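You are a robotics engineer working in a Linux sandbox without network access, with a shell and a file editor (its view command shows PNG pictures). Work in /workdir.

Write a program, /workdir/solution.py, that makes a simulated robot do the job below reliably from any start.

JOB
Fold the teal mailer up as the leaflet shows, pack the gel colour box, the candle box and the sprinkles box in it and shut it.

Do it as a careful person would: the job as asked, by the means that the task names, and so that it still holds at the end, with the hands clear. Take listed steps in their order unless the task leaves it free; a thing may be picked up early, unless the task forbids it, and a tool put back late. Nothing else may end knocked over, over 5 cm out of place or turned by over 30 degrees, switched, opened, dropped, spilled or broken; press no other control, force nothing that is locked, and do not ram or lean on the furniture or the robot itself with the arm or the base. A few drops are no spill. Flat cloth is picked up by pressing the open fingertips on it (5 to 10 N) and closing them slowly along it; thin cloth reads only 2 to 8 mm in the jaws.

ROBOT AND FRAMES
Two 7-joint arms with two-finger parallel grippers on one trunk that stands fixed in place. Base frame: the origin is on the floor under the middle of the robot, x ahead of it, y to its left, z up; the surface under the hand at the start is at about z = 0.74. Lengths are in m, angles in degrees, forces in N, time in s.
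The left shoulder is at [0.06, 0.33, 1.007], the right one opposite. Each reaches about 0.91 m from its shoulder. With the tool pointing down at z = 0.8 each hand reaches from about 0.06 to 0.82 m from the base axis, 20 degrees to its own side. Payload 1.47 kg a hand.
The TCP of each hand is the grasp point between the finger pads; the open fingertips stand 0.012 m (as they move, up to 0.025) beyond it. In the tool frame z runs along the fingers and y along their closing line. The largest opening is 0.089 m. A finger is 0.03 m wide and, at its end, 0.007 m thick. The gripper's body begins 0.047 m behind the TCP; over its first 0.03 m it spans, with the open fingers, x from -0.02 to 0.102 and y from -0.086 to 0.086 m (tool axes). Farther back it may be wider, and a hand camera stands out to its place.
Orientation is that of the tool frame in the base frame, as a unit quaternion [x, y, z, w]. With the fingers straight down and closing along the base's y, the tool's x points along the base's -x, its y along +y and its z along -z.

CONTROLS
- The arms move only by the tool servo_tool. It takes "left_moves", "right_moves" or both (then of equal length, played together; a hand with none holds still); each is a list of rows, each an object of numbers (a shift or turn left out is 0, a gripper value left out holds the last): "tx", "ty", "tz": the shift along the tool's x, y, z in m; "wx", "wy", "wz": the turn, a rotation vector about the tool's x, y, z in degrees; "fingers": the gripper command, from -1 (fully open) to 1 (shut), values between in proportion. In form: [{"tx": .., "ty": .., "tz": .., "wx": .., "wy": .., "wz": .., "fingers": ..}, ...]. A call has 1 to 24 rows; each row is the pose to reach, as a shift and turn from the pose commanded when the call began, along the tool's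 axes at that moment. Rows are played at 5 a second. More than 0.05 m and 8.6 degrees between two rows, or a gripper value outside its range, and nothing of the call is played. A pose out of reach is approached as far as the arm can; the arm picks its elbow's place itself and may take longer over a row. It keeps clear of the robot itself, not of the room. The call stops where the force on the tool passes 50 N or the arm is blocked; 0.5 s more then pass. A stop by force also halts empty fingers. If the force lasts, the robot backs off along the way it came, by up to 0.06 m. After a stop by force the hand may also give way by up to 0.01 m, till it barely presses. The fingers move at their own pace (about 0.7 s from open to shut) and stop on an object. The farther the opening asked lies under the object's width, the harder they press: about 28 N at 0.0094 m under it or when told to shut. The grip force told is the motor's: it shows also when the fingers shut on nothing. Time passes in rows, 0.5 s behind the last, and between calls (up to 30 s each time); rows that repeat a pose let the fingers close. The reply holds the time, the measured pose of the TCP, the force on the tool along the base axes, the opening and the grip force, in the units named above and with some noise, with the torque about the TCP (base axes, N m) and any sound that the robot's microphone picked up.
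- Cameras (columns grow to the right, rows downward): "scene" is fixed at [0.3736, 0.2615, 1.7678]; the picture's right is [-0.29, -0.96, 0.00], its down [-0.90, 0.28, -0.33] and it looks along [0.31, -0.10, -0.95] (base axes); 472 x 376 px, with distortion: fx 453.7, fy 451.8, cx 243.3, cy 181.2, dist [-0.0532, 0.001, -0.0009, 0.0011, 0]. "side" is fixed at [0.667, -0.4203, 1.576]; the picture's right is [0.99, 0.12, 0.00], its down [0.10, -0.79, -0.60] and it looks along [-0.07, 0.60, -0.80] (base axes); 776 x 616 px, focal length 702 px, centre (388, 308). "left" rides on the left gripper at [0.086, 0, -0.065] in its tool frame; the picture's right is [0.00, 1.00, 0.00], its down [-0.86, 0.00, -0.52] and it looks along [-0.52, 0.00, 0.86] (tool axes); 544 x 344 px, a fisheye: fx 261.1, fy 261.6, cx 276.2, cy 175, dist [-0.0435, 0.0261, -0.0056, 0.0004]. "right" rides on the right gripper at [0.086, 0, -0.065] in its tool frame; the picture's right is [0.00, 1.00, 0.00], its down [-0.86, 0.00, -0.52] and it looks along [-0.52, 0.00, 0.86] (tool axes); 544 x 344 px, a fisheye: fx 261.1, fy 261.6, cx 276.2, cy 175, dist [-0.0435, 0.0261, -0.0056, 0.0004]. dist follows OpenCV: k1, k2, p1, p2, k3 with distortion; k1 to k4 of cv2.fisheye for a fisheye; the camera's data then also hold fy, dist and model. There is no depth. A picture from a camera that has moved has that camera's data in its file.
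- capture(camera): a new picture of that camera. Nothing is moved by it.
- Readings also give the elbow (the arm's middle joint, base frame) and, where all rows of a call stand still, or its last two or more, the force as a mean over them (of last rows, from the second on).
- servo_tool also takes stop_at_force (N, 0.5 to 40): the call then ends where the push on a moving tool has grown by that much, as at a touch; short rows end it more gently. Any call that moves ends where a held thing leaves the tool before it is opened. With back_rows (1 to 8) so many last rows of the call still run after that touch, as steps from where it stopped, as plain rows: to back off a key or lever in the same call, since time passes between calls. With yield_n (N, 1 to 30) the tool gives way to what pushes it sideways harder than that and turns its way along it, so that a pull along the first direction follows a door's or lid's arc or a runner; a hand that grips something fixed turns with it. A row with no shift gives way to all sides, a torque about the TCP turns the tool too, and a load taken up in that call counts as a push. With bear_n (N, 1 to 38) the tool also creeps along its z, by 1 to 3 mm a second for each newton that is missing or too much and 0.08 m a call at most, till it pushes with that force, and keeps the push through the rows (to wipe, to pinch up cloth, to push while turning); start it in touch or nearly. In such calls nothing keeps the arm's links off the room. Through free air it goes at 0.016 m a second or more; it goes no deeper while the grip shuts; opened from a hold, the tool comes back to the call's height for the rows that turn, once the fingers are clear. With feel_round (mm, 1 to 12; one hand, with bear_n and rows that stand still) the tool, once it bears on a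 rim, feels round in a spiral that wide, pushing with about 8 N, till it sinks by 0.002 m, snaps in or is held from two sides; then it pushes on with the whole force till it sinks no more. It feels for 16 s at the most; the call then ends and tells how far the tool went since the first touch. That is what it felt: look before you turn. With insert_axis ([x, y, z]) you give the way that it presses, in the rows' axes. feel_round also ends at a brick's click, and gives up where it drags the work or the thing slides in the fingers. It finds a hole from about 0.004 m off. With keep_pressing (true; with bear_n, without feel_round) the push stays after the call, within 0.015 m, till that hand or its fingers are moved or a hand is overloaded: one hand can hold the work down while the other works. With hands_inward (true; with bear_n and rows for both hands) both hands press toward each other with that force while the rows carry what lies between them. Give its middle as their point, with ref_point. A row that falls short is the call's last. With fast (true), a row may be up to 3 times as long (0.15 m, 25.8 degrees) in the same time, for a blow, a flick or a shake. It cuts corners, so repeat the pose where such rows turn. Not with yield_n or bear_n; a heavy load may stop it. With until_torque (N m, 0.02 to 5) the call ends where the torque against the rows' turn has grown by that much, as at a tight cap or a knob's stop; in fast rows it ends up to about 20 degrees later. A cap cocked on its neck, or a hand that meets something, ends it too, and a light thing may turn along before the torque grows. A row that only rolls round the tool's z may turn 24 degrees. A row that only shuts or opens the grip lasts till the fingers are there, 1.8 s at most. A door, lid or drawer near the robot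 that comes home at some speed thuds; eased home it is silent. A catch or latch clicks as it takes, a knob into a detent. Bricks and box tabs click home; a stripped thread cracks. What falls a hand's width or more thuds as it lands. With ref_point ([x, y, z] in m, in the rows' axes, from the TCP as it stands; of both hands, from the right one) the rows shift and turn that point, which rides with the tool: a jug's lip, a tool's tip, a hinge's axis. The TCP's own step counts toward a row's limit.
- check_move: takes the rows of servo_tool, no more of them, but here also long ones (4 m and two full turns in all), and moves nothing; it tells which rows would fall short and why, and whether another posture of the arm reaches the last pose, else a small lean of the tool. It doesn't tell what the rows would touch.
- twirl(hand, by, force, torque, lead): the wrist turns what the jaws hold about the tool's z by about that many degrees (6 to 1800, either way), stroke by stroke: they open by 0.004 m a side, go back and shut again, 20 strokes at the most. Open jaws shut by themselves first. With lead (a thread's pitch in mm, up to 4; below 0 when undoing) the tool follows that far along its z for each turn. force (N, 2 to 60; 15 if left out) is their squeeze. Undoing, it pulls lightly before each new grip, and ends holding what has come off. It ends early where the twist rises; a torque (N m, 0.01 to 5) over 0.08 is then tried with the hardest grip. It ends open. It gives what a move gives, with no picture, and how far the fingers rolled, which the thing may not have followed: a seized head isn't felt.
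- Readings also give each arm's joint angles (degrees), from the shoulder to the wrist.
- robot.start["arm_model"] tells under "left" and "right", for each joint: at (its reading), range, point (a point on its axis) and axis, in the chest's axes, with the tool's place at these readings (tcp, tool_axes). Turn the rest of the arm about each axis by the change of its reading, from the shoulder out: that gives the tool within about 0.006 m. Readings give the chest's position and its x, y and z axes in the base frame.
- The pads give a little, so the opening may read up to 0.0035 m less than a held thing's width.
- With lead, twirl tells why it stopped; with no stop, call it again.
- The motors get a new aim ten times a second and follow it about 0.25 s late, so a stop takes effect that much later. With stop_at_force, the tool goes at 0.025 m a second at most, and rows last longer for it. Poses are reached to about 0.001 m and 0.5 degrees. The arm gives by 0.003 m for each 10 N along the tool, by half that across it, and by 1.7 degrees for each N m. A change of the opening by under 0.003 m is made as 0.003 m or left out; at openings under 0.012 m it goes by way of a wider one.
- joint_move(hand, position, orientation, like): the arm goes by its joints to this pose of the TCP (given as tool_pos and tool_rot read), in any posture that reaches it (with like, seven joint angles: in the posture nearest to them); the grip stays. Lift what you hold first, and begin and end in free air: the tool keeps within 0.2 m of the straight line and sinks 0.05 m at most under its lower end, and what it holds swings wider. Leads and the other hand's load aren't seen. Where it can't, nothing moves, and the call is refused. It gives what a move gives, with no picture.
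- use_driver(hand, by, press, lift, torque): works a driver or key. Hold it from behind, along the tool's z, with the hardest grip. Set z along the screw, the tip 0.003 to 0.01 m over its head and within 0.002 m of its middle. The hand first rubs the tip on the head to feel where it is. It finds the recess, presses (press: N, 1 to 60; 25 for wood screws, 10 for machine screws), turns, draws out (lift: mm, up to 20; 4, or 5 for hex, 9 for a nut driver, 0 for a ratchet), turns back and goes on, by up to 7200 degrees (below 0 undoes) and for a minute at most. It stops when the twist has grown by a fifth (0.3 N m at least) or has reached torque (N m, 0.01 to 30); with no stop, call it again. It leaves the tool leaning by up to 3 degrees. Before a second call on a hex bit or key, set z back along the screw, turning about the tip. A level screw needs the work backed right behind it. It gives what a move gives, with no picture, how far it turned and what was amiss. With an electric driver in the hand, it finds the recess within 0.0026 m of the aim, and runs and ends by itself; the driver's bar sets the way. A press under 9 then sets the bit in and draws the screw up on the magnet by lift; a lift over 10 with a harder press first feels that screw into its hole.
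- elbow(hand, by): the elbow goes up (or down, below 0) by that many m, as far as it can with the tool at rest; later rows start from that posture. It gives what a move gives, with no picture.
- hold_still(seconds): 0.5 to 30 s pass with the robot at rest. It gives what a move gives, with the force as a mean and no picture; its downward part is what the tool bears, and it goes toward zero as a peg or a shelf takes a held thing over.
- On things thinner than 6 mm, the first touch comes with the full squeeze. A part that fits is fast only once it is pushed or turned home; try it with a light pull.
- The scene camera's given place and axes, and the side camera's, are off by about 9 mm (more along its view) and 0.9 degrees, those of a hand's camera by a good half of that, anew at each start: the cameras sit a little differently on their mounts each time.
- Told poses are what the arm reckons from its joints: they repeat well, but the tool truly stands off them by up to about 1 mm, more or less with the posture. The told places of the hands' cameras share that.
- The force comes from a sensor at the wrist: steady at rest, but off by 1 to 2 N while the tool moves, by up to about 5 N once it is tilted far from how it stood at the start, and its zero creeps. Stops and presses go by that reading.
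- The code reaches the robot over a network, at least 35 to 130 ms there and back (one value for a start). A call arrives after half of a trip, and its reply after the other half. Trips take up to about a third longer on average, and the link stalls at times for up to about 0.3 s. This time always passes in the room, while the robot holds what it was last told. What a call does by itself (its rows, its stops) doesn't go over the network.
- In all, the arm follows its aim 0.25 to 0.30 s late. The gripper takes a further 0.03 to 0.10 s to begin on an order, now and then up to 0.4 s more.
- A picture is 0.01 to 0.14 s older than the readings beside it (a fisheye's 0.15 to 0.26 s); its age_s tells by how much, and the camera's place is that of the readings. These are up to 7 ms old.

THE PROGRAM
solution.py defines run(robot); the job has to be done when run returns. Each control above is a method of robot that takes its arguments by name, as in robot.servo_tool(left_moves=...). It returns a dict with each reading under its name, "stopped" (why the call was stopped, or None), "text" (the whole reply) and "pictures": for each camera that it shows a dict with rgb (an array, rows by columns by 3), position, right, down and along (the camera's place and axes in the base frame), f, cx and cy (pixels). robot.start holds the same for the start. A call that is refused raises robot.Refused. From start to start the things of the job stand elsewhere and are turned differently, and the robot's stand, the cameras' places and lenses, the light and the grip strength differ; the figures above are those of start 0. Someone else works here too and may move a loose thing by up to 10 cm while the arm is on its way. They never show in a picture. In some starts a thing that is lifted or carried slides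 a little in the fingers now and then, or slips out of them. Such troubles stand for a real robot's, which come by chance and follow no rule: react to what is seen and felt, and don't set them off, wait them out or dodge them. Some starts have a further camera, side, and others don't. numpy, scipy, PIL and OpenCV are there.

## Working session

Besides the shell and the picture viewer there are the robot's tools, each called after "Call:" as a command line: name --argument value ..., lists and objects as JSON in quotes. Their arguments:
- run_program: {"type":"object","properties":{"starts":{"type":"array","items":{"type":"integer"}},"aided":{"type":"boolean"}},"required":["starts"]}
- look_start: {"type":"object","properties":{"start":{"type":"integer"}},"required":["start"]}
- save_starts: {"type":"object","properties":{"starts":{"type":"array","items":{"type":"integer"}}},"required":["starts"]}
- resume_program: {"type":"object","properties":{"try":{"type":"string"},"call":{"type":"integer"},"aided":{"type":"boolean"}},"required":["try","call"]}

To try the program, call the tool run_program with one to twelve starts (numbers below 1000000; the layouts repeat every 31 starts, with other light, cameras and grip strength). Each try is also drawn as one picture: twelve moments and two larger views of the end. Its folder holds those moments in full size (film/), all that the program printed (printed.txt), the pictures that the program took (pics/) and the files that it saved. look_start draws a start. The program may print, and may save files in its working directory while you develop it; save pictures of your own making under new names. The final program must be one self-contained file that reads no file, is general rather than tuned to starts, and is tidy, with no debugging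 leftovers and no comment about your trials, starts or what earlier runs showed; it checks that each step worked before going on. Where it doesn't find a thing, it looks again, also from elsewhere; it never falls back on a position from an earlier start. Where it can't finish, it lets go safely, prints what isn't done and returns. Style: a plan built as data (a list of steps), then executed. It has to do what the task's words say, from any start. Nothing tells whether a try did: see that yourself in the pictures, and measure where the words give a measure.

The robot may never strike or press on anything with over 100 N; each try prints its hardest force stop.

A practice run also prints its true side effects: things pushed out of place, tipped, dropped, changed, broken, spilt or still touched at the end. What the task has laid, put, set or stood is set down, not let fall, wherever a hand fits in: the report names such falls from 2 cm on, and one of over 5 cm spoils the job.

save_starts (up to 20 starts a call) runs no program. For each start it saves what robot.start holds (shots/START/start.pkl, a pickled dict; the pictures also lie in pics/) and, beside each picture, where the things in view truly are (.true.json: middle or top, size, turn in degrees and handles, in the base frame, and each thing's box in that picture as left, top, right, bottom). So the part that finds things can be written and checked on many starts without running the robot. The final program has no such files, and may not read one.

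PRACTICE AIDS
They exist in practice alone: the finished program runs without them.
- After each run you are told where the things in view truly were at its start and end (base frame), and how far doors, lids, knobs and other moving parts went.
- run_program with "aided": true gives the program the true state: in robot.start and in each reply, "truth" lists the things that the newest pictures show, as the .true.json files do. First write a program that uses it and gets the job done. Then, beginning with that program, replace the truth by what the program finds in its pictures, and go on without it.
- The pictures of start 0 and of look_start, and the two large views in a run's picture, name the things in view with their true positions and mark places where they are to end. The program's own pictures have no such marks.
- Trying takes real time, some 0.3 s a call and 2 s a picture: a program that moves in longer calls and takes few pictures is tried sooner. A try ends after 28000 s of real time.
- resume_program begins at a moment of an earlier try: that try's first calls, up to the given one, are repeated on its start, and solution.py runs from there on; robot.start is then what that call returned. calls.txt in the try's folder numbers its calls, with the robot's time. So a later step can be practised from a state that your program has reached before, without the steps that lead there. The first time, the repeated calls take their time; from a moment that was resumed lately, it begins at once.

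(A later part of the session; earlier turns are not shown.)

```bash
cd /workdir/src; cat c_job.py
```

```text
# ------------------------------------------------------------------------------------- steps

FRONT_WALL, BACK_WALL = ("wall", FRONT), ("wall", BACK)
TILTED, PRESSING, TUCKING = attitude(front=20), attitude(right=-12), attitude(right=60, front=25)
WALL = 9.5  # the thickness of a locked side wall
GRIP_HEIGHT = 7.5  # of the fingertips over the underside of a small box
ELBOW_ROOM = [(205, 0, 0), (205, 90, 0)]  # to be free beside the tray while the hand fetches the boxes
LOOKOUTS = [(440, -140), (480, -300), (600, -150), (380, -40)]


class Job(Bench):
    def survey(self):
        """Find the flat blank, and use it to learn how the cameras sit on their mounts."""
        stops = []
        for stands in SURVEY:
            for side, stand in zip(HAND, stands):
                self.arms.travel(side, overhead(*stand))
            stops.append(self.eyes.shoot())
        views = sum(stops, [])
        self.eyes.learn_tints(views)
        self.eyes.develop(views)
        rough = search(views, search(stops[-1], Frame(520, 170, -90), {}, 240, 180), {}, 30, 12)
        frame, _ = fit(views, rough, {}, {"x": 20, "y": 20, "yaw": 8}, 30, self.eyes.mounts)
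        require(all(agreement(stop, frame, {}) > 0.85 for stop in stops), "the flat mailer was not found")
        self.frame, self.room = frame, Room(views, frame)

    # The front and back walls

    def pry_side(self, side, front):
        """Lift the free edge of a side wall by friction and bend it till it stays up."""
        R = attitude(right=6.5 * side, front=front)
        outer = int(np.sign(R[0, 1])) * side

        def pad(x, z):
            return self.at([side * x, -14 * bool(front), z], R, 72, outer, -bool(front))

        if self.angle("inner", side) > 18:
            return
        self.approach(side, lambda: pad(259, 60))
        self.go(side, pad(259, 8))
        self.arms.tare(side)
        for z in (-0.5, -1.5, -2.5):
            self.go(side, pad(258, z), step=4)
            if self.arms.force(side)[2] > 2.5:
                break
        for radius in np.arange(69, 62, -1.5):
            self.go(side, pad(176 + radius, z), step=3)
            if side * self.frame.R[:, 0] @ self.arms.force(side) > 6.5:
                break
        self.go(side, [pad(176 + radius * c, z + 69.5 * s) for c, s in map(cos_sin, range(4, 77, 8))])
        self.go(side, [pad(196, 86), pad(262, 86)])
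        self.angles["top", side] = 4
        self.confirm(("inner", side), 29, 18)

    def take_handle(self):
        """Bend up the left inner wall, sweep it upright with one pad and pinch it."""
        if self.angle(BACK_WALL) > 25:
            return
        away = self.outward(RIGHT, self.frame.to_base([70, 0, 0]))
        aside = np.interp(self.frame.yaw, [-20, 20], [0, 1])
        R = rot(X, 34 * aside) @ rot(np.cross(away, Z), 20 * (1 - aside)) @ attitude(away)
        self.arms.travel(LEFT, self.at([-215, 0, 110], attitude(), OPEN))
        self.pin(RIGHT, [70, 0], self.frame.R.T @ R, 24)
        self.pry_side(LEFT, 0)
        R = attitude()
        sweep = [(260, 86), (260, 7), (246, 7), (240, 20), (231, 30), (215, 38), (195, 40)]
        self.go(LEFT, [self.at([-x, 0, z], R, 80 if x > 220 else 60, -1) for x, z in sweep]
                + [self.at([-178, 0, 40], R, 30)], step=30)
        self.pinch(LEFT, self.at([-178, 0, 40], R), CARD)
        self.angles.update({("outer", LEFT): 7, ("top", LEFT): 18, ("inner", LEFT): 65})
        self.go(RIGHT, [self.raised(RIGHT, 100 * Z), BASE.pose([520, -130, 150], attitude(X))])
        self.holder = LEFT

    def drag(self):
        """Bring the blank, by its handle, to where both hands can work on it."""
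        if self.angle(BACK_WALL) > 25:
            return
        self.look()
        options = [(Frame(x, y, -90 - max(0, x + 0.28 * y - 530) / 6),
                    abs(x - 485) + abs(y - 245) / 2 + 5 * max(0, self.room.edge + 135 - x))
                   for x in range(445, 526, 10) for y in range(125, 336, 10) if not 170 < y < 220]
        self.slide(LEFT, self.room.choose(options, self.footprint()))
        require(self.look() < 30, "the mailer did not follow the hand")

    def under_lid(self, end, angle):
        """The right hand's pose under the lid's wing, with the blank's tail turned up round a crease of the floor."""
        (c, s), radius = cos_sin(angle), 228 - end * HALF_DEPTH
        R = attitude(right=np.interp(angle, [30, 100], [75, 55]), front=np.interp(angle, [60, 100], [0, -8]))
        return self.at([114, end * HALF_DEPTH + radius * c + 16 * s, radius * s - 17 * c], R)

    def lift_tail(self):
        """Tip the blank up by its handle, and slip the right fingers under the lid."""
        if self.angle(BACK_WALL) > 25:
            return
        kinked = self.angle(FRONT_WALL) > 18
        pivot, tip = ([0, -HALF_DEPTH, 0], 22) if kinked else ([0, -134, 0], 18)
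        grip, rest = self.arms.aim[LEFT], self.under_lid(FRONT, 13)
        self.arms.move({LEFT: [grip, self.frame.turned(grip, pivot, X, tip)],
                        RIGHT: [self.beside(rest, [65, 0, 70]), self.beside(rest, [65, 0, 0])]}, step=30)
        self.go(RIGHT, rest, step=15)
        self.go(LEFT, self.frame.turned(grip, pivot, X, tip / 2), step=15)
        self.go(LEFT, [self.raised(LEFT, [0, 0, 0], 30)] + [self.raised(LEFT, [-15, 0, 0], OPEN)] * 2
                + [self.raised(LEFT, [-20, 0, 70], OPEN)])
        self.angles.update({("outer", LEFT): 0, ("top", LEFT): 6, ("inner", LEFT): 37})

    def kink_front(self):
        """Pin the front wall and lift the rest, so that the wall's edge is left standing off the table."""
        if self.angle(FRONT_WALL) > 18 or self.angle(BACK_WALL) > 25:
            return
        self.pin(LEFT, [35, -100], attitude(X), 22, looking=False)
        self.go(RIGHT, [self.under_lid(FRONT, a) for a in (25, 35, 45, 55, 65, 74)], step=30)
        self.go(RIGHT, [self.under_lid(FRONT, a) for a in (62, 50, 40, 31)], step=30)
        self.go(LEFT, self.raised(LEFT, 65 * Z), step=20)
        self.go(RIGHT, [self.under_lid(FRONT, a) for a in (20, 13)], step=20)

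    def raise_back(self):
        """Push the back wall well past upright and keep it there, as the card springs back."""
        R = attitude(right=42, front=-8)

        def push(angle):
            return self.behind(BACK_WALL, [80, 122], {BACK_WALL: angle}, R)

        if self.angle(BACK_WALL) > 25:
            start = self.under_lid(BACK, 22)
            self.go(RIGHT, [self.beside(start, [120, 0, 100]), self.beside(start, [70, 0, 0]), start])
        self.pin(LEFT, [50, -35], attitude(X, right=-5, front=6), 27, over=60, looking=False)
        self.angles.update({BACK_WALL: max(15, self.angle(BACK_WALL)), "lid": 8, ("wing", RIGHT): 10})
        self.confirm(FRONT_WALL, 30, 15)
        self.go(RIGHT, [self.under_lid(BACK, a) for a in range(30, 101, 10)])
        self.angles.update({"lid": 7, ("wing", RIGHT): 3})
        self.confirm(BACK_WALL, 95, 75)
        self.go(RIGHT, self.behind("lid", [100, 220], {BACK_WALL: 108, "lid": 3}, R), step=20)
        self.go(RIGHT, push(106), step=15)
        self.go(RIGHT, [push(a) for a in (114, 122, 129, 135, 141)])
        self.arms.wait(30)
        self.go(RIGHT, [push(a) for a in (125, 110, 95)])
        self.go(RIGHT, [self.raised(RIGHT, [10, 50, 0]), self.raised(RIGHT, [140, 50, 30]),
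                        self.at([215, 20, 60], attitude(right=42))], step=30)
        self.angles["lid"] = -10
        self.confirm(BACK_WALL, 72, 60)

    def pin_floor(self, side):
        """Let this hand take over holding the floor down."""
        if self.holder == side:
            return
        if self.holder:
            self.go(-side, [self.raised(-side, 30 * Z), self.at([-side * 200, -10, 100], attitude(right=35))]
                    if side == LEFT else [self.raised(LEFT, [0, -10, 70]), self.at([-35, -152, 80], attitude(X))])
        if side == LEFT:
            self.pin(LEFT, [-60, 0], attitude(-X, right=-5), 25)
        else:
            self.go(RIGHT, self.at([215, 10, 70], attitude(right=42)))
            self.pin(RIGHT, [82, 20], attitude(right=42), 30, over=25)

    def raise_front(self):
        R = attitude(X)

        def push(angle):
            return self.behind(FRONT_WALL, [-35, -122], {FRONT_WALL: angle}, R)

        self.approach(LEFT, lambda: self.at([-35, -152, 80], R))
        self.go(LEFT, self.at([-35, -152, 6], R))
        sweep = [(143, 6), (140, 11), (133, 23), (125, 33), (115, 42), (99, 51), (81, 55)]
        self.go(LEFT, [self.at([-35, -y, z], R) for y, z in sweep], step=12)
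        self.go(LEFT, [push(a) for a in (100, 110, 120, 130, 138)])
        self.arms.wait(30)
        self.go(LEFT, [push(a) for a in (125, 110, 95)] + [self.at([-35, -100, z], R) for z in (60, 100)])
        self.confirm(FRONT_WALL, 80, 65)

    # The ears

    def lay_handle_back(self):
        R = attitude(-X, right=-8)
        self.turn_hand(LEFT, R)
        way = [(165, 110), (165, 52), (195, 48), (212, 34), (222, 18), (226, 8)]
        self.go(LEFT, [self.at([-x, -10, z], R) for x, z in way], step=20)
        self.go(LEFT, [self.at([-215, -10, z], R) for z in (40, 100)], step=20)
        self.angles.update({("top", LEFT): 3, ("inner", LEFT): 18})
        self.look()

    def fold_ear(self, side, end):
        ear = "ear", side, end
        R = attitude(side * X, right=side * (24 if end == BACK else 12), front=24 if end == BACK else 0)

        def push(angle):
            x, y = np.interp(angle, [0, 70, 140], [161, 149, 145]), np.interp(angle, [70, 130], [107, 88])
            return self.behind(ear, [side * x, end * y], {ear: angle}, R)

        if self.angle(ear) > 72:
            return
        start = self.beside(push(0), [0, end * 14, 0])
        if end == BACK:
            self.go(side, [self.at([side * 215, 0, 100], R), self.beside(start, [side * 45, 0, 45]), start])
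        else:
            self.go(side, [self.beside(start, [0, 0, 60]), start])
        self.go(side, [push(a) for a in range(0, 161, 16)])
        self.arms.wait(3)
        self.go(side, [push(135), push(115), self.beside(push(100), [side * 25, -22 * (end == BACK), 60])], step=20)
        self.confirm(ear, 88, 72)

    # The side walls

    def pry_right(self):
        self.straighten(RIGHT, self.at([215, -60, 120], attitude(X + Y, front=15), OPEN))
        self.pry_side(RIGHT, 26)

    def pull_walls_up(self):
        """Draw the front and back walls upright with a fingertip on each right ear, and clamp the left ears."""
        R = attitude(X, front=-2)
        self.straighten(RIGHT, self.at([215, -20, 110], R, OPEN))
        self.go(RIGHT, [self.at([108, 5, z], R, OPEN) for z in (110, 88)])
        self.go(RIGHT, [self.at([108, 5, 70], R, OPEN), self.at([108, -3, 58], R, 42)], step=4)
        self.angles.update({FRONT_WALL: 87, BACK_WALL: 87})
        self.go(LEFT, self.raised(LEFT, 105 * Z))
        other_way_round = self.frame.origin[1] < 200  # this hold is near the ends of the wrist's roll
        self.turn_hand(LEFT, rot(Z, 35 * other_way_round) @ HOLDING)
        self.clamp(LEFT, 2, 6.2, CARD)
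        self.go(RIGHT, self.raised(RIGHT, 50 * Z, OPEN))
        self.turn_hand(RIGHT, attitude(front=17))
        self.slide(LEFT, self.room_near(535, 130 if other_way_round else 210, -103))
        self.bear_down(LEFT, self.arms.aim[LEFT], 18)

    def hold_right_wall(self):
        self.turn_hand(RIGHT, HOLDING)
        self.clamp(RIGHT, 2, 30, WALL)
        self.let_go(LEFT)
        self.turn_hand(LEFT, attitude(front=17))
        self.slide(RIGHT, self.room_near(555, 120, -97))
        self.bear_down(RIGHT, self.arms.aim[RIGHT], 18)

    def rolling(self, side, x, z, lean=0, width=0):
        """The pose with the back of the inner fingertip this far from the middle and this high."""
        turn = rot(Y, side * lean)
        return self.at([side * x, 0, z] + 7 * side * turn[:, 0], turn @ attitude(front=17), width, -side)

    def astride(self, side, inner, outer):
        """The pose with the tips of the two pads at these (distance from the middle, height)."""
        (dx, dz), (x, z) = np.subtract(outer, inner), np.add(outer, inner) / 2
        return self.at([side * x, 0, z], rot(Y, -side * np.degrees(np.arctan2(dz, dx))) @ TILTED, np.hypot(dx, dz))

    def raise_side(self, side):
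        """Lift the side wall over the ears, and end with a finger on either side of it."""
        self.look()
        for step, way in ((48, [(262, 100), (262, 10)]),
                          (15, [(247, 10), (240, 20, 5), (231, 30, 15), (215, 32, 30), (198, 28, 42), (184, 26, 45)]),
                          (15, [(174, 44, 38), (161, 62, 25)]),
                          (15, [(146, 77, 15), (122, 89, 8)]),
                          (8, [(106, 93, 0, 30), (96, 95, 0, 74), (90, 96, 25, 74), (80, 98, 47, 74)])):
            self.go(side, [self.rolling(side, *point) for point in way], step=step)
        self.go(side, [self.astride(side, (67, 93), (118, 40)), self.astride(side, (65, 87), (116, 39))], step=8)
        self.angles.update({("top", side): 14, ("inner", side): 70})
        self.confirm(("outer", side), 90, 70)

    def roll_side(self, side):
        """Close the inner wall down over the ears and press its tabs home in the floor.

        The pads keep the tabs over their slots, while the palm bears on the wall's top and rolls it inward.
        """
        def press(width):
            with suppress(Failed):
                self.go(side, self.astride(side, (97, 28), (111, 28)), step=6, turn=5)
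                self.go(side, [self.at([side * 104.8, 0, 23], TILTED, width)] * 2)
                self.go(side, [self.at([side * 104.8, 0, 12], TILTED, width)] * 2, step=4)
                for force, lean in ((24, 0), (24, 1.5), (28, 1.5), (32, 1.5), (35, 0), (38, 0), (40, 0), (41, 0)):
                    if "click" not in self.arms.heard or self.arms.force(side)[2] < 32:
                        self.press_harder(side, force, -side * lean)
            return "click" in self.arms.heard

        closing = [self.astride(side, *tips) for tips in (
            ((66, 78), (114, 38)), ((68, 58), (113, 36)), ((80, 40), (112, 32)))]
        self.go(side, closing, step=6, turn=5)
        self.arms.heard, self.arms.zero[side] = "", np.zeros(3)
        if not any(map(press, (7.5, 6, 4))):
            self.go(side, closing[::-1], step=6, turn=5)
            raise Failed("the tabs did not click")
        self.locked |= {("outer", side), ("top", side), ("inner", side), ("ear", side, FRONT), ("ear", side, BACK)}
        self.angles.update(dict.fromkeys(self.locked, 90))

    def set_tray(self, free=()):
        """Bring the tray near, with these points beside it free, unless it stands there."""
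        self.turn_hand(LEFT, attitude(-X, right=-55))
        goal = self.room_near(480, 130, -90, free, farthest=230)
        if self.holder != RIGHT:
            self.look()
            if np.linalg.norm(goal.origin - self.frame.origin) < 30 and abs(wrap(goal.yaw - self.frame.yaw)) < 8:
                return
            self.turn_hand(RIGHT, HOLDING)
            self.clamp(RIGHT, 2, 30, WALL)
        self.go(RIGHT, self.arms.measured(RIGHT)._replace(width=0))
        self.slide(RIGHT, goal)
        self.let_go(RIGHT)

    # Packing

    def find(self, name):
        """Where a small box lies, and on what; the hand looks from one place after another."""
        item = ITEMS[name]
        for x, y in LOOKOUTS + [self.frame.to_base([0, -40, 0])[:2]]:
            self.go(RIGHT, overhead(x, y, 190, 150))
            for view in self.eyes.views(("right", "scene")):
                place = locate(view, item, BOARD, [540, -70], 420)
                if place:
                    return place, footing(view, item, place)
        raise Failed(f"the {name} was not found")

    def grip_on(self, item, place, foot):
        R = attitude(X, right=8)
        if place.R[:, 0] @ rot(Z, 75) @ self.outward(RIGHT, place.origin) < 0:
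            R = rot(Z, 180) @ R
        return place.pose([0, 0, foot + GRIP_HEIGHT], R, item.width)

    def in_tray(self, place):
        return np.all(np.abs(self.frame.to_local(place.origin)[:2]) < [80, 40])

    def draw_clear(self, item, place, foot, shift):
        """Slide a box across its width with the fingertips on its top, and tell where it should then lie."""
        top = place.pose([0, 0, foot + item.height], place.R.T @ self.grip_on(item, place, foot).R, edge=1)
        self.go(RIGHT, [shifted(top, 20 * Z)] * 4)
        self.arms.tare(RIGHT)
        self.bear_down(RIGHT, top, 7)
        end = shifted(self.arms.aim[RIGHT], shift * place.R[:, 1])
        self.go(RIGHT, [end, end, shifted(end, 25 * Z)], step=5)
        return Frame(*place.to_base(shift * Y)[:2], place.yaw)

    def pick(self, name):
        item = ITEMS[name]
        place, foot = self.find(name)
        if self.in_tray(place):
            return
        for height in (70, 35, 35, 35, 35):
            self.go(RIGHT, shifted(self.grip_on(item, place, foot), height * Z, 80))
            (view,), expected = self.eyes.views(["right"]), place.origin
            place = locate(view, item, foot, expected, 150)
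            require(place, f"the {name} is no longer where it was seen")
            foot = footing(view, item, place)
            shift = room_wanted(view, item, place, foot)
            if shift:
                place = self.draw_clear(item, place, foot, shift)
            elif height < 70 and np.linalg.norm(place.origin - expected) < 10:
                break
        grip = self.grip_on(item, place, foot)._replace(width=item.width + 20)
        self.go(RIGHT, [shifted(grip, 35 * Z), shifted(grip, 24 * Z)])
        require(not self.arms.feel(RIGHT, grip, 7), f"the fingers met something beside the {name}")
        self.go(RIGHT, [grip._replace(width=item.width - 12)] * 3)
        require(abs(self.arms.width(RIGHT) - item.width) < 4, f"the fingers missed the {name}")

    def put_in(self, name, x):
        """Set the box down in the tray, this far to the right of the middle."""
        item, opening = ITEMS[name], self.arms.aim[RIGHT].width

        def over(x, y, z, turn=0):
            return self.at([x, y, z], rot(Z, turn) @ HOLDING, item.width)._replace(width=opening)

        if opening > item.width:
            return
        self.go(RIGHT, [self.raised(RIGHT, 25 * Z), over(290, -15, 40, -40)], step=30, carrying=True)
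        self.look()
        self.go(RIGHT, [over(190, -10, 92), over(x, 0, 92)], step=30, carrying=True)
        self.look()
        tip = self.arms.aim[RIGHT].p + tip_reach(item.width) * self.arms.aim[RIGHT].R[:, 2]
        held = locate(*self.eyes.views(["right"]), item, 92 - GRIP_HEIGHT, tip, 60)
        y = 4 - ((held.origin - tip) @ self.frame.R[:, 1] if held else 0)
        require(self.arms.width(RIGHT) > item.width - 5, f"the {name} slipped out")
        self.go(RIGHT, [over(x, y, 92), over(x, y, 42)], step=30, carrying=True)
        require(self.arms.feel(RIGHT, over(x, y, CARD), 3), "the floor of the mailer was not felt")
        self.go(RIGHT, [self.raised(RIGHT, z * Z, item.width + 5) for z in (0, 0, 30)], step=15)
        self.go(RIGHT, self.at([0, -5, 90], HOLDING, 70))

    def seen_in_tray(self, name):
        """Where the box lies in the tray, in the mailer's frame."""
        for x in (0, -40, 40):
            self.go(RIGHT, self.at([x, -10, 130], HOLDING, OPEN))
            place = locate(*self.eyes.views(["right"]), ITEMS[name], CARD, self.frame.origin, 120)
            if place and self.in_tray(place):
                return self.frame.to_local(place.origin)
        raise Failed(f"the {name} is not in the mailer")

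    def push_aside(self, name, goal):
        """Push the box on till its middle is at X = `goal`, which leaves a gap at the wall for the lid's wing."""
        side, offset = np.sign(goal), ITEMS[name].width / 2 + 7
        for _ in range(2):
            x, y, _ = self.seen_in_tray(name)
            if side * (goal - x) < 3 or side * x < -30:
                return
            start, end = x - side * (offset + 10), goal - side * offset
            self.go(RIGHT, [self.at([start, y, z], HOLDING) for z in (90, 30)])
            if not self.arms.feel(RIGHT, self.at([start, y, 15], HOLDING), 5):
                self.go(RIGHT, [self.at([x, y, 15], HOLDING) for x in (end, end, end - side * 9)], step=8)
            self.go(RIGHT, self.raised(RIGHT, 80 * Z))

    def pinch_lid(self):
        def grip(width=0):
            turn, shift = folded(self.angles)["lid"]
            return self.at(turn @ [-78, 222, CARD / 2] + shift, attitude(-X, right=-55), width)

        self.go(RIGHT, self.at([150, -40, 170], HOLDING))
        self.approach(LEFT, lambda: backed(grip(50), 90))
        self.go(LEFT, [backed(grip(50), 80), grip(40)], step=20)
        self.pinch(LEFT, grip(), CARD)
        self.go(LEFT, self.at([-78, HALF_DEPTH, 157], attitude(-X, right=-55)), step=5)
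        self.angles["lid"] = 90 - self.angle(BACK_WALL)
        self.holder = LEFT

    def fold_flap(self):
        def push(angle):
            R = attitude(X, right=30, front=np.interp(angle, [0, 90, 165], [-3, 10, 30]))
            return self.behind("flap", [20, 264.5 + 50], {"flap": angle}, R)

        self.turn_hand(RIGHT, attitude(X, right=30))
        self.look()
        start = self.beside(push(0), 14 * Y)
        self.go(RIGHT, [self.beside(start, [200, 10, 20]), start])
        self.go(RIGHT, [push(a) for a in range(0, 145, 12)])
        self.arms.wait(15)
        self.go(RIGHT, [push(a) for a in (125, 105, 80)] + [self.beside(push(80), [120, -20, 40])])
        self.confirm("flap", 85, 68)

    def fold_wing(self, side):
        wing = "wing", side

        def push(angle):
            R = attitude(side * X, right=side * 60, front=np.interp(angle, [0, 90, 160], [-5, 5, 25]))
            return self.behind(wing, [side * (96.3 + 47), 202], {wing: angle}, R)

        start = self.beside(push(0), 14 * Y)
        self.go(side, [self.beside(start, [side * 90, -40, 40]), self.beside(start, [side * 60, 0, 20]), start])
        self.go(side, [push(a) for a in range(0, 161, 16)])
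        self.arms.wait(8)
        self.go(side, [push(a) for a in (135, 115, 95)] + [self.beside(push(95), [side * 70, 0, 20])])
        self.confirm(wing, 90, 76)

    def hold_beside_wing(self):
        R = attitude(-Y, front=20)
        self.turn_hand(RIGHT, R)
        self.go(RIGHT, self.at([150, -60, 110], R, 50))
        self.clamp(RIGHT, -22, 30, WALL, R)
        self.let_go(LEFT)
        self.look("lid")

    def lower_lid(self):
        """Ride the crease between lid and flap down, till the wings have entered the tray."""
        def on_crease(angle, press):
            turn, shift = folded({**self.angles, "lid": angle})["lid"]
            return self.at(turn @ [-30, 264.5, CARD / 2] + shift + (CARD / 2 - press) * Z, PRESSING)

        self.turn_hand(LEFT, PRESSING)
        self.approach(LEFT, lambda: [self.beside(on_crease(0, 0), [-150, 0, 40]), on_crease(self.angle("lid"), -30)])
        start = self.angle("lid")
        self.go(LEFT, on_crease(start, -8))
        self.go(LEFT, [on_crease(a, 2) for a in np.linspace(start, max(start, 5), 4)], step=4)
        if self.holder == RIGHT:
            self.let_go(RIGHT)
            self.go(RIGHT, self.at([190, -80, 130], attitude(-Y, front=20)))
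        self.turn_hand(RIGHT, TUCKING)
        self.go(LEFT, [on_crease(a, 2) for a in np.linspace(max(start, 5), 54, 11)])
        self.confirm("lid", 53, 42)

    def on_lid(self, angle, radius=35, R=PRESSING):
        return shifted(self.behind("lid", [0, 134.8 + radius], {"lid": angle}, R), -4 * Z)

    def hold_lid(self):
        """Slide the left fingertips down to near the hinge, where they bear hard enough to steady the tray."""
        R = attitude(right=-12, front=-25)
        self.approach(LEFT, lambda: [self.on_lid(52, 130, R), self.on_lid(53, 90, R), self.on_lid(54)], step=10, turn=5)

    def tuck(self):
        """Keep the flap bent in with the right hand while the left brings its edge down behind the front wall."""
        def on_flap(lid, flap, radius):
            return self.behind("flap", [10, 264.5 + radius], {"lid": lid, "flap": flap}, TUCKING)

        lid, flap = self.angle("lid"), self.angle("flap")
        start = on_flap(lid, flap - 22, 42)
        self.go(RIGHT, [self.beside(start, [190, -20, 10]), self.beside(start, [0, -20, 10]), start])
        self.go(RIGHT, [on_flap(lid, a, 42) for a in np.linspace(flap - 10, 118, 6)])
        self.angles["flap"] = 114
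        self.look()
        course = [(58, 118, 40), (62, 118, 37), (66, 117, 33), (70, 114, 28), (75, 110, 24)]
        self.arms.move({LEFT: [self.on_lid(stage[0]) for stage in course],
                        RIGHT: [on_flap(*stage) for stage in course]}, step=4)
        self.go(RIGHT, [self.raised(RIGHT, [0, -40, 5]), self.raised(RIGHT, [130, -40, 160])], step=20)
        self.angles["lid"] = 72
        self.confirm("flap", 100, 92)

    def press_home(self):
        self.go(LEFT, self.on_lid(82), step=4)
        self.bear_down(LEFT, self.on_lid(86), 24)
        self.go(LEFT, [shifted(self.arms.measured(LEFT), height * Z, 0) for height in (0, 0, 100)], step=15)
        self.angles["flap"] = 89

    def inspect(self):
        """See from the side that the lid has stayed down."""
        self.turn_hand(RIGHT, attitude())
        self.view_from(LEFT, 100, 45)
        self.confirm("lid", 90, 84)


PLAN = [
    ("find the mailer", [(Job.survey,)]),
    ("raise the back wall", [(Job.take_handle,), (Job.drag,), (Job.lift_tail,), (Job.kink_front,), (Job.raise_back,)]),
    ("raise the front wall", [(Job.pin_floor, RIGHT), (Job.raise_front,)]),
    ("fold the left ears in", [(Job.pin_floor, RIGHT), (Job.lay_handle_back,),
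                               (Job.fold_ear, LEFT, BACK), (Job.fold_ear, LEFT, FRONT)]),
    ("fold the right ears in", [(Job.pin_floor, LEFT), (Job.fold_ear, RIGHT, BACK), (Job.fold_ear, RIGHT, FRONT)]),
    ("lock the right side wall", [(Job.pin_floor, LEFT), (Job.pry_right,), (Job.pull_walls_up,),
                                  (Job.raise_side, RIGHT), (Job.roll_side, RIGHT), (Job.let_go, RIGHT)]),
    ("lock the left side wall", [(Job.hold_right_wall,), (Job.raise_side, LEFT), (Job.roll_side, LEFT),
                                 (Job.let_go, LEFT)]),
    ("set the tray in place", [(Job.set_tray, ELBOW_ROOM)]),
    ("pack the gel colour box", [(Job.pick, "gel colour box"), (Job.put_in, "gel colour box", -24),
                                 (Job.push_aside, "gel colour box", -60)]),
    ("pack the candle box", [(Job.pick, "candle box"), (Job.put_in, "candle box", 24),
                             (Job.push_aside, "candle box", 62)]),
    ("pack the sprinkles box", [(Job.pick, "sprinkles box"), (Job.put_in, "sprinkles box", 2),
                                (Job.seen_in_tray, "sprinkles box")]),
    ("fold the flap and the right wing", [(Job.set_tray,), (Job.pinch_lid,), (Job.fold_flap,), (Job.fold_wing, RIGHT)]),
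    ("fold the left wing", [(Job.hold_beside_wing,), (Job.fold_wing, LEFT)]),
    ("shut the lid", [(Job.lower_lid,), (Job.hold_lid,), (Job.tuck,), (Job.press_home,), (Job.inspect,)]),
]


def carry_out(job, name, steps):
    """Do one part of the plan; after a mishap let go, look again and begin that part anew."""
    for attempt in range(3):
        try:
            if attempt and job.frame:
                job.take_stock()
            for action, *arguments in steps:
                action(job, *arguments)
            return True
        except (Failed, job.arms.robot.Refused) as trouble:
            print(f"Could not {name}: {trouble}")
            job.withdraw()
    return False


def run(robot):
    job = Job(robot)
    for number, (name, steps) in enumerate(PLAN):
        if not carry_out(job, name, steps):
            print("Not done: " + "; ".join(name for name, _ in PLAN[number:]))
            return
    print("The mailer is folded, packed and shut.")
```

```bash
cd /workdir/src; cat a_core.py b_4bench.py
```

```text
"""Fold the teal mailer, pack three small boxes in it and shut it.

Lengths are in mm, angles in degrees and forces in N. The mailer's frame has its origin on the
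table under the middle of the floor panel, X to the right, Y toward the lid and Z up.
"""
import re
import time
from collections import namedtuple
from contextlib import suppress

import cv2
import numpy as np
from scipy.ndimage import map_coordinates
from scipy.optimize import least_squares
from scipy.spatial.transform import Rotation

X, Y, Z = np.eye(3)
LEFT, RIGHT = -1, 1
HAND = {LEFT: "left", RIGHT: "right"}
OPEN = 89.0
TABLE = 740.0
JOINT_GIVE = np.array([0.3, 1.0, 1.5, 1.1, 0.5, 0.7, 0.0])  # mrad for each N m

Pose = namedtuple("Pose", "p R width")


class Failed(Exception):
    """A step did not work."""


class OutOfReach(Failed):
    """The arm, in its present posture, fell short of a pose."""


def require(condition, complaint):
    if not condition:
        raise Failed(complaint)


# ---------------------------------------------------------------------------------- geometry

def unit(v):
    v = np.asarray(v, float)
    return v / np.linalg.norm(v)


def rot(axis, degrees):
    return Rotation.from_rotvec(unit(axis) * np.radians(degrees)).as_matrix()


def turn_between(A, B):
    """The rotation vector, in degrees and in A's axes, that takes A to B."""
    return Rotation.from_matrix(A.T @ B).as_rotvec(degrees=True)


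def cos_sin(degrees):
    return np.cos(np.radians(degrees)), np.sin(np.radians(degrees))


def wrap(degrees, period=360):
    return (degrees + period / 2) % period - period / 2


def attitude(camera=Y, right=0.0, front=0.0):
    """Fingers down and the camera toward `camera`, then the wrist leant to the right and the front."""
    x = unit(camera)
    return rot(Y, right) @ rot(X, front) @ np.stack([x, np.cross(-Z, x), -Z], axis=1)


def tip_reach(width):
    """How far the fingertips stand beyond the TCP at this opening."""
    return np.sqrt(55.0 ** 2 - (width / 2 - 9) ** 2) - 30.04


class Frame:
    """A place and heading on the table."""

    def __init__(self, x, y, yaw):
        self.origin, self.yaw, self.R = np.array([x, y, TABLE]), yaw, rot(Z, yaw)

    def to_base(self, points):
        return np.asarray(points, float) @ self.R.T + self.origin

    def to_local(self, points):
        return (np.asarray(points, float) - self.origin) @ self.R

    def pose(self, tip, R, width=0.0, finger=0, edge=0):
        """The tool pose that puts a point of the fingertips at `tip`.

        `finger` (-1, 0, 1 along the tool's y) picks a pad or the middle between the two, and
        `edge` (along the tool's x) picks a corner of the tip or its middle.
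        """
        R = self.R @ R
        return Pose(self.to_base(tip) - R @ [15.5 * edge, finger * width / 2, tip_reach(width)], R, width)

    def touching(self, point, normal, R):
        """The tool pose in which the shut fingertips touch the card at `point`, from the side of `normal`."""
        reach = CARD / 2 + 15.5 * abs(normal @ R[:, 0]) + 7 * abs(normal @ R[:, 1])
        return self.pose(point + reach * normal, R)

    def turned(self, pose, pivot, axis, degrees):
        """`pose` carried round an axis of this frame."""
        Q, pivot = rot(self.R @ axis, degrees), self.to_base(pivot)
        return Pose(pivot + Q @ (pose.p - pivot), Q @ pose.R, pose.width)

    def carried(self, pose, other):
        """`pose` as it stands once this frame has been moved onto `other`."""
        return Pose(other.to_base(self.to_local(pose.p)), other.R @ self.R.T @ pose.R, pose.width)


BASE = Frame(0, 0, 0)


def shifted(pose, by, width=None):
    return Pose(pose.p + by, pose.R, pose.width if width is None else width)


def backed(pose, distance):
    return shifted(pose, -distance * pose.R[:, 2])


# -------------------------------------------------------------------------------------- arms

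class Chain:
    """The kinematics of one arm, from the model that the robot gives."""

    def __init__(self, start, hand):
        model = start["arm_model"][hand]
        chest, at = np.array(start["chest axes"]), np.array(start["chest position"])
        self.q0 = np.array(model["at"])
        self.low, self.high = np.array(model["range"]).T
        self.points = (np.array(model["point"]) @ chest + at) * 1000
        self.axes = np.array([unit(a @ chest) for a in np.array(model["axis"])])
        self.p0 = (np.array(model["tcp"]) @ chest + at) * 1000
        self.R0 = Rotation.from_quat(start[hand + "_tool_rot"]).as_matrix()

    def forward(self, q):
        """The tool's place and axes, and how its place and turn follow each joint."""
        R, t, points, axes = np.eye(3), np.zeros(3), [], []
        turns = Rotation.from_rotvec(self.axes * np.radians(q - self.q0)[:, None]).as_matrix()
        for axis, point, Q in zip(self.axes, self.points, turns):
            points.append(R @ point + t)
            axes.append(R @ axis)
            t, R = t + R @ (point - Q @ point), R @ Q
        p = R @ self.p0 + t
        return p, R @ self.R0, np.cross(axes, p - points).T, np.array(axes).T

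    def solve(self, pose, q, rounds=60, elbow_up=0.05):
        """Joint angles for `pose` from the guess `q`, and by how much they miss it."""
        for _ in range(rounds):
            p, R, moves, turns = self.forward(q)
            error = np.r_[(pose.p - p) / 1000, 0.3 * Rotation.from_matrix(pose.R @ R.T).as_rotvec()]
            J = np.r_[moves / 1000, 0.3 * turns, elbow_up * np.eye(7)[2:3]]
            wanted = np.r_[error, -elbow_up * np.radians(q[2])]
            change = np.degrees(np.linalg.solve(J.T @ J + 1e-4 * np.eye(7), J.T @ wanted))
            if np.abs(change).max() < 0.01:
                break
            q = q + change * min(1, 15 / np.abs(change).max())
        return q, np.linalg.norm(error) * 1000

    def posture(self, pose):
        """The plain elbow-up posture for `pose`, and by how much it misses it."""
        wrist = backed(pose, 250).p - self.points[0]
        q = np.array([np.degrees(np.arctan2(wrist[1], wrist[0])) * self.axes[0, 2], 10, 0, 110, 0, 60, 0])
        R = self.forward(q)[1]
        roll = np.degrees(np.arctan2(R[:, 1] @ pose.R[:, 0], R[:, 0] @ pose.R[:, 0]))
        q[6] = roll * np.sign(self.axes[6] @ self.R0[:, 2])
        q, miss = self.solve(pose, q)
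        q[::2] = wrap(q[::2])
        return q, miss


class Arms:
    """Both arms, driven through lists of poses in the base frame."""

    def __init__(self, robot):
        self.robot, self.reading = robot, robot.start
        self.chain = {side: Chain(robot.start, name) for side, name in HAND.items()}
        self.aim = {side: self.measured(side) for side in HAND}
        self.zero = {side: np.zeros(3) for side in HAND}
        self.heard = ""

    def read(self, side, what):
        return np.array(self.reading[f"{HAND[side]}_{what}"], float)

    def width(self, side):
        return float(self.read(side, "grip_width")) * 1000

    def measured(self, side):
        R = Rotation.from_quat(self.read(side, "tool_rot")).as_matrix()
        return Pose(self.read(side, "tool_pos") * 1000, R, self.width(side))

    def take_aim_from_readings(self, *sides):
        for side in sides:
            self.aim[side] = self.measured(side)._replace(width=self.aim[side].width)

    def tare(self, side):
        self.zero[side] = self.read(side, "force")

    def force(self, side):
        return self.read(side, "force") - self.zero[side]

    def give(self, side, force):
        """How far an arm yields to this force on its tool."""
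        levers = self.chain[side].forward(self.read(side, "joint angles"))[2] / 1000
        return levers * JOINT_GIVE @ levers.T @ force + 0.12 * force

    def row(self, side, pose):
        aim = self.aim[side]
        values = np.r_[aim.R.T @ (pose.p - aim.p) / 1000, turn_between(aim.R, pose.R),
                       np.clip(1 - 2 * pose.width / OPEN, -1, 1)]
        return dict(zip(("tx", "ty", "tz", "wx", "wy", "wz", "fingers"), map(float, values)))

    def subdivide(self, ways, step, turn):
        """Paths of equal length through each hand's poses, in rows of at most `step` and `turn`."""
        paths = {side: [self.aim[side]] for side in ways}
        for i in range(max(map(len, ways.values()))):
            legs = {side: (paths[side][-1], way[min(i, len(way) - 1)]) for side, way in ways.items()}
            rows = max(max(np.linalg.norm(b.p - a.p) / step, np.linalg.norm(turn_between(a.R, b.R)) / turn)
                       for a, b in legs.values())
            for side, (a, b) in legs.items():
                twist = turn_between(a.R, b.R)
                for f in np.linspace(0, 1, max(1, int(np.ceil(rows - 1e-6))) + 1)[1:]:
                    R = a.R @ Rotation.from_rotvec(twist * f, degrees=True).as_matrix()
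                    paths[side].append(Pose(a.p + f * (b.p - a.p), R, a.width + f * (b.width - a.width)))
        return {side: path[1:] for side, path in paths.items()}

    def move(self, ways, step=48.0, turn=8.4, carrying=False):
        """Take each hand in `ways` through its pose or list of poses, all in time with each other.

        A call also stops when card slides off the fingers, or when a jolt reaches the hand that holds
        still. Then both hands go on to where they were meant to be.
        """
        ways = {side: way if isinstance(way, list) else [way] for side, way in ways.items()}
        harmless = [HAND[side] + " hand" for side in HAND if side not in ways] + ["held thing left"] * (not carrying)
        stops = 0
        while all(ways.values()):
            paths = self.subdivide(ways, step, turn)
            self.reading = self.robot.servo_tool(
                **{HAND[side] + "_moves": [self.row(side, pose) for pose in path[:20]] for side, path in paths.items()})
            self.heard += self.reading["text"]
            self.aim.update({side: path[:20][-1] for side, path in paths.items()})
            ways = {side: path[20:] for side, path in paths.items()}
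            stopped = self.reading["stopped"]
            if stopped:
                row, stops = re.search(r"row (\d+)", stopped), stops + 1
                ways = {side: paths[side][int(row[1]) - 1:] if row and side in paths else [self.aim[side]]
                        for side in HAND}
                self.take_aim_from_readings(*HAND)
                require(row and stops < 4 and any(words in stopped for words in harmless), stopped)
            elif "out of reach" in self.reading["text"]:
                short = max(np.linalg.norm(self.aim[side].p - self.measured(side).p) for side in paths)
                self.take_aim_from_readings(*paths)
                if short > 8:
                    raise OutOfReach("a pose is out of reach")

    def feel(self, side, pose, force):
        """Go slowly toward `pose`, and tell whether the hand met this force on the way."""
        rows = [self.row(side, between) for between in self.subdivide({side: [pose]}, 3, 3)[side]]
        self.reading = self.robot.servo_tool(**{HAND[side] + "_moves": rows}, stop_at_force=force)
        self.aim[side] = pose
        if self.reading["stopped"]:
            self.take_aim_from_readings(*HAND)
        return bool(self.reading["stopped"])

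    def travel(self, side, pose):
        """Go to a pose in free air by the joints, ending in the plain posture."""
        chain = self.chain[side]
        like = np.clip(chain.posture(pose)[0], chain.low, chain.high)
        try:
            self.reading = self.robot.joint_move(
                hand=HAND[side], position=(pose.p / 1000).tolist(),
                orientation=Rotation.from_matrix(pose.R).as_quat().tolist(), like=like.tolist())
        except self.robot.Refused:
            self.move({side: pose})
            return
        self.take_aim_from_readings(side)
        require(not self.reading["stopped"], self.reading["stopped"])

    def wait(self, seconds):
        self.reading = self.robot.hold_still(seconds=float(seconds))


# ----------------------------------------------------------------------- handling the mailer

HOLDING = attitude(-Y, front=8)

SURVEY = [  # where the two hands look from: x, y, height and the heading of the camera
    ((340, 330, 190, -150), (330, -90, 250, 170)),
    ((560, 360, 240, 25), (550, -40, 170, -20)),
    ((400, 420, 250, 120), (440, -110, 240, -100)),
]


def overhead(x, y, height, heading):
    return BASE.pose([x, y, height], attitude(rot(Z, heading) @ X), OPEN)


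class Bench:
    """What is known of the mailer, and the moves that many steps share."""

    def __init__(self, robot):
        self.arms, self.eyes = Arms(robot), Eyes(robot)
        self.frame = self.room = self.holder = None
        self.angles, self.locked = {}, set()

    def angle(self, *fold):
        return self.angles.get(fold if len(fold) > 1 else fold[0], 0)

    def look(self, *changed):
        """Bring the mailer's place and folds up to date, and tell how far it has moved."""
        views, before = self.eyes.views(), self.frame
        result = track(views, before, self.angles, changed, self.locked)
        if result[0] < 0.8:
            elsewhere = track(views, search(views, before, self.angles, 130, 42), self.angles, changed, self.locked)
            result = elsewhere if elsewhere[0] > result[0] + 0.1 else result
        require(result[0] > 0.5, "the mailer does not look as it should")
        _, self.frame, self.angles = result
        return np.linalg.norm(self.frame.origin - before.origin) + 2 * abs(wrap(self.frame.yaw - before.yaw))

    def confirm(self, fold, expected, least):
        """Check by sight that a fold has stayed."""
        self.angles[fold] = expected
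        self.look(fold)
        require(self.angles[fold] >= least, f"the fold {fold} stands at only {self.angles[fold]:.0f} degrees")

    def at(self, *args):
        return self.frame.pose(*args)

    def go(self, side, way, **pace):
        self.arms.move({side: way}, **pace)

    def beside(self, pose, by):
        return shifted(pose, self.frame.R @ by)

    def raised(self, side, by, width=None):
        return shifted(self.arms.aim[side], self.frame.R @ by, width)

    def behind(self, panel, point, angles, R):
        """The pose that touches the outer face of `panel`, at this point of the flat blank, under these folds."""
        turn, shift = folded({**self.angles, **angles})[panel]
        return self.frame.touching(turn @ [*point, CARD / 2] + shift, -turn[:, 2], R)

    def outward(self, side, point):
        """The level direction from a shoulder to a point."""
        return unit((point - self.arms.chain[side].points[0]) * [1, 1, 0])

    def approach(self, side, way, looking=True, **pace):
        """Follow `way()` to just short of the mailer, and anew if the mailer then turns out to stand elsewhere."""
        for _ in range(3):
            self.go(side, way(), **pace)
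            self.arms.tare(side)
            if not looking or self.look() < 10:
                return
        raise Failed("the mailer does not stay in place")

    def press_harder(self, side, force, lean=0):
        """Shift the aim of a hand that is in touch, so that it presses straight down with this force."""
        aim = shifted(self.arms.aim[side], -self.arms.give(side, force * Z - self.arms.force(side)))
        self.go(side, [self.frame.turned(aim, self.frame.to_local(aim.p), Y, lean)] * 3, step=4)

    def bear_down(self, side, touch, force):
        """From just above `touch`, press straight down there and stay."""
        self.go(side, [touch] + [shifted(touch, -self.arms.give(side, force * Z) - Z)] * 3, step=7)
        for _ in range(5):
            if abs(self.arms.force(side)[2] - force) < 0.2 * force:
                return
            self.press_harder(side, force)
        require(self.arms.force(side)[2] > 0.6 * force, "the hand did not come to bear on the mailer")

    def pin(self, side, spot, R, force, over=100, looking=True):
        """Pin the card to the table at `spot`, coming over from where the hand is at this height."""
        def touch(height):
            return shifted(self.frame.touching(np.r_[spot, CARD / 2], Z, R), height * Z)

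        self.approach(side, lambda: [self.raised(side, max(0, touch(over).p[2] - self.arms.aim[side].p[2]) * Z),
                                     touch(over), touch(22)], looking)
        self.bear_down(side, touch(0), force)
        require(self.arms.measured(side).p[2] < touch(6).p[2], "the card does not lie on the table")
        self.holder = side

    def pinch(self, side, grip, thickness):
        self.go(side, [grip] * 3, step=20)
        require(abs(self.arms.width(side) - thickness) < 0.6 * thickness, "the fingers missed the card")

    def clamp(self, side, y, z, thickness, R=HOLDING):
        """Pinch what stands upright at this side of the floor, from above."""
        self.approach(side, lambda: backed(self.at([side * 105, y, z], R, 50), 95 - z))
        self.go(side, [backed(self.at([side * 105, y, z], R, 40), depth) for depth in (80 - z, 0)], step=20)
        self.pinch(side, self.at([side * 105, y, z], R), thickness)
        self.holder = side

    def let_go(self, side):
        here = self.arms.measured(side)._replace(width=35)
        self.go(side, [here._replace(width=self.arms.aim[side].width), here, here, backed(here, 85)])
        if self.holder == side:
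            self.holder = None

    def turn_hand(self, side, R):
        """Go up and aside into free air and take a new attitude there, in the arm's plain posture."""
        aim = self.arms.aim[side]
        aside = self.at([side * 290, -20, 200], attitude(aim.R[:, 0] @ self.frame.R * [1, 1, 0]), aim.width)
        for way in ([shifted(aim, max(0, aside.p[2] - aim.p[2]) * Z), aside], aside):
            with suppress(OutOfReach):
                self.go(side, way)
                break
        self.arms.travel(side, aside._replace(R=self.frame.R @ R))

    def straighten(self, side, pose):
        """Go to an upright pose in free air, and set the arm right if its wrist has flipped over."""
        with suppress(OutOfReach):
            self.go(side, pose)
        if self.arms.read(side, "joint angles")[5] < 0:
            self.turn_hand(side, self.frame.R.T @ pose.R)
            self.go(side, pose)

    def footprint(self):
        """The low parts of the mailer, with room for a finger beside each side wall that is still to be raised."""
        points = SHAPE.place(BASE, self.angles)[0][::2] - BASE.origin
        fingers = [(side * 272, y, 0) for side in HAND for y in (-30, 0, 30) if ("outer", side) not in self.locked]
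        return np.array([*points[points[:, 2] < 40], *fingers])

    def room_near(self, x, y, yaw, also=(), farthest=310):
        """The nearest place that has room for the mailer, and for these further points of its frame."""
        options = [(Frame(x + dx, y + dy, yaw), abs(dx) + abs(dy) / 2)
                   for dx in range(-30, 31, 10) for dy in range(-30, farthest - y + 1, 10)]
        return self.room.choose(options, np.array([*self.footprint(), *also]))

    def slide(self, side, goal):
        """Take the mailer, which this hand has hold of, over the table to `goal`."""
        path = self.room.path(self.frame, goal, self.footprint())
        self.go(side, [self.frame.carried(self.arms.aim[side], frame) for frame in path], step=20, turn=5)
        self.frame = goal

    def withdraw(self):
        """Let go of everything without dropping it, and take both hands up and aside."""
        order = sorted(HAND, key=lambda side: (side == self.holder, np.linalg.norm(self.arms.read(side, "force"))))
        self.holder = None
        for side in order:
            with suppress(Failed, self.arms.robot.Refused):
                self.go(side, self.arms.measured(side)._replace(width=self.arms.aim[side].width))
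                width = self.arms.width(side)
                for _ in range(3 * (width > max(40, self.arms.aim[side].width + 5))):
                    if self.arms.feel(side, shifted(self.arms.aim[side], -65 * Z), 3):
                        break
                here = self.arms.aim[side]._replace(width=min(OPEN, width + 14) if width > 1.5 else 0)
                low = here.p[2] < TABLE + 190
                self.go(side, [here, here, backed(here, 90 * low)], step=20)
        for side in HAND if self.frame else ():
            with suppress(Failed, self.arms.robot.Refused):
                self.turn_hand(side, attitude())

    def view_from(self, side, height, lean):
        self.turn_hand(side, attitude(side * X))
        self.go(side, self.at([side * 205, 0, height], attitude(side * X, right=side * lean), OPEN))

    def take_stock(self):
        """See anew, from both sides, where the mailer is and how all its folds stand."""
        for side in HAND:
            self.view_from(side, 160, 22)
        self.look(*(fold for fold in PANELS if fold != "floor" and fold not in self.locked))
        for side in HAND:
            self.turn_hand(side, attitude())
```

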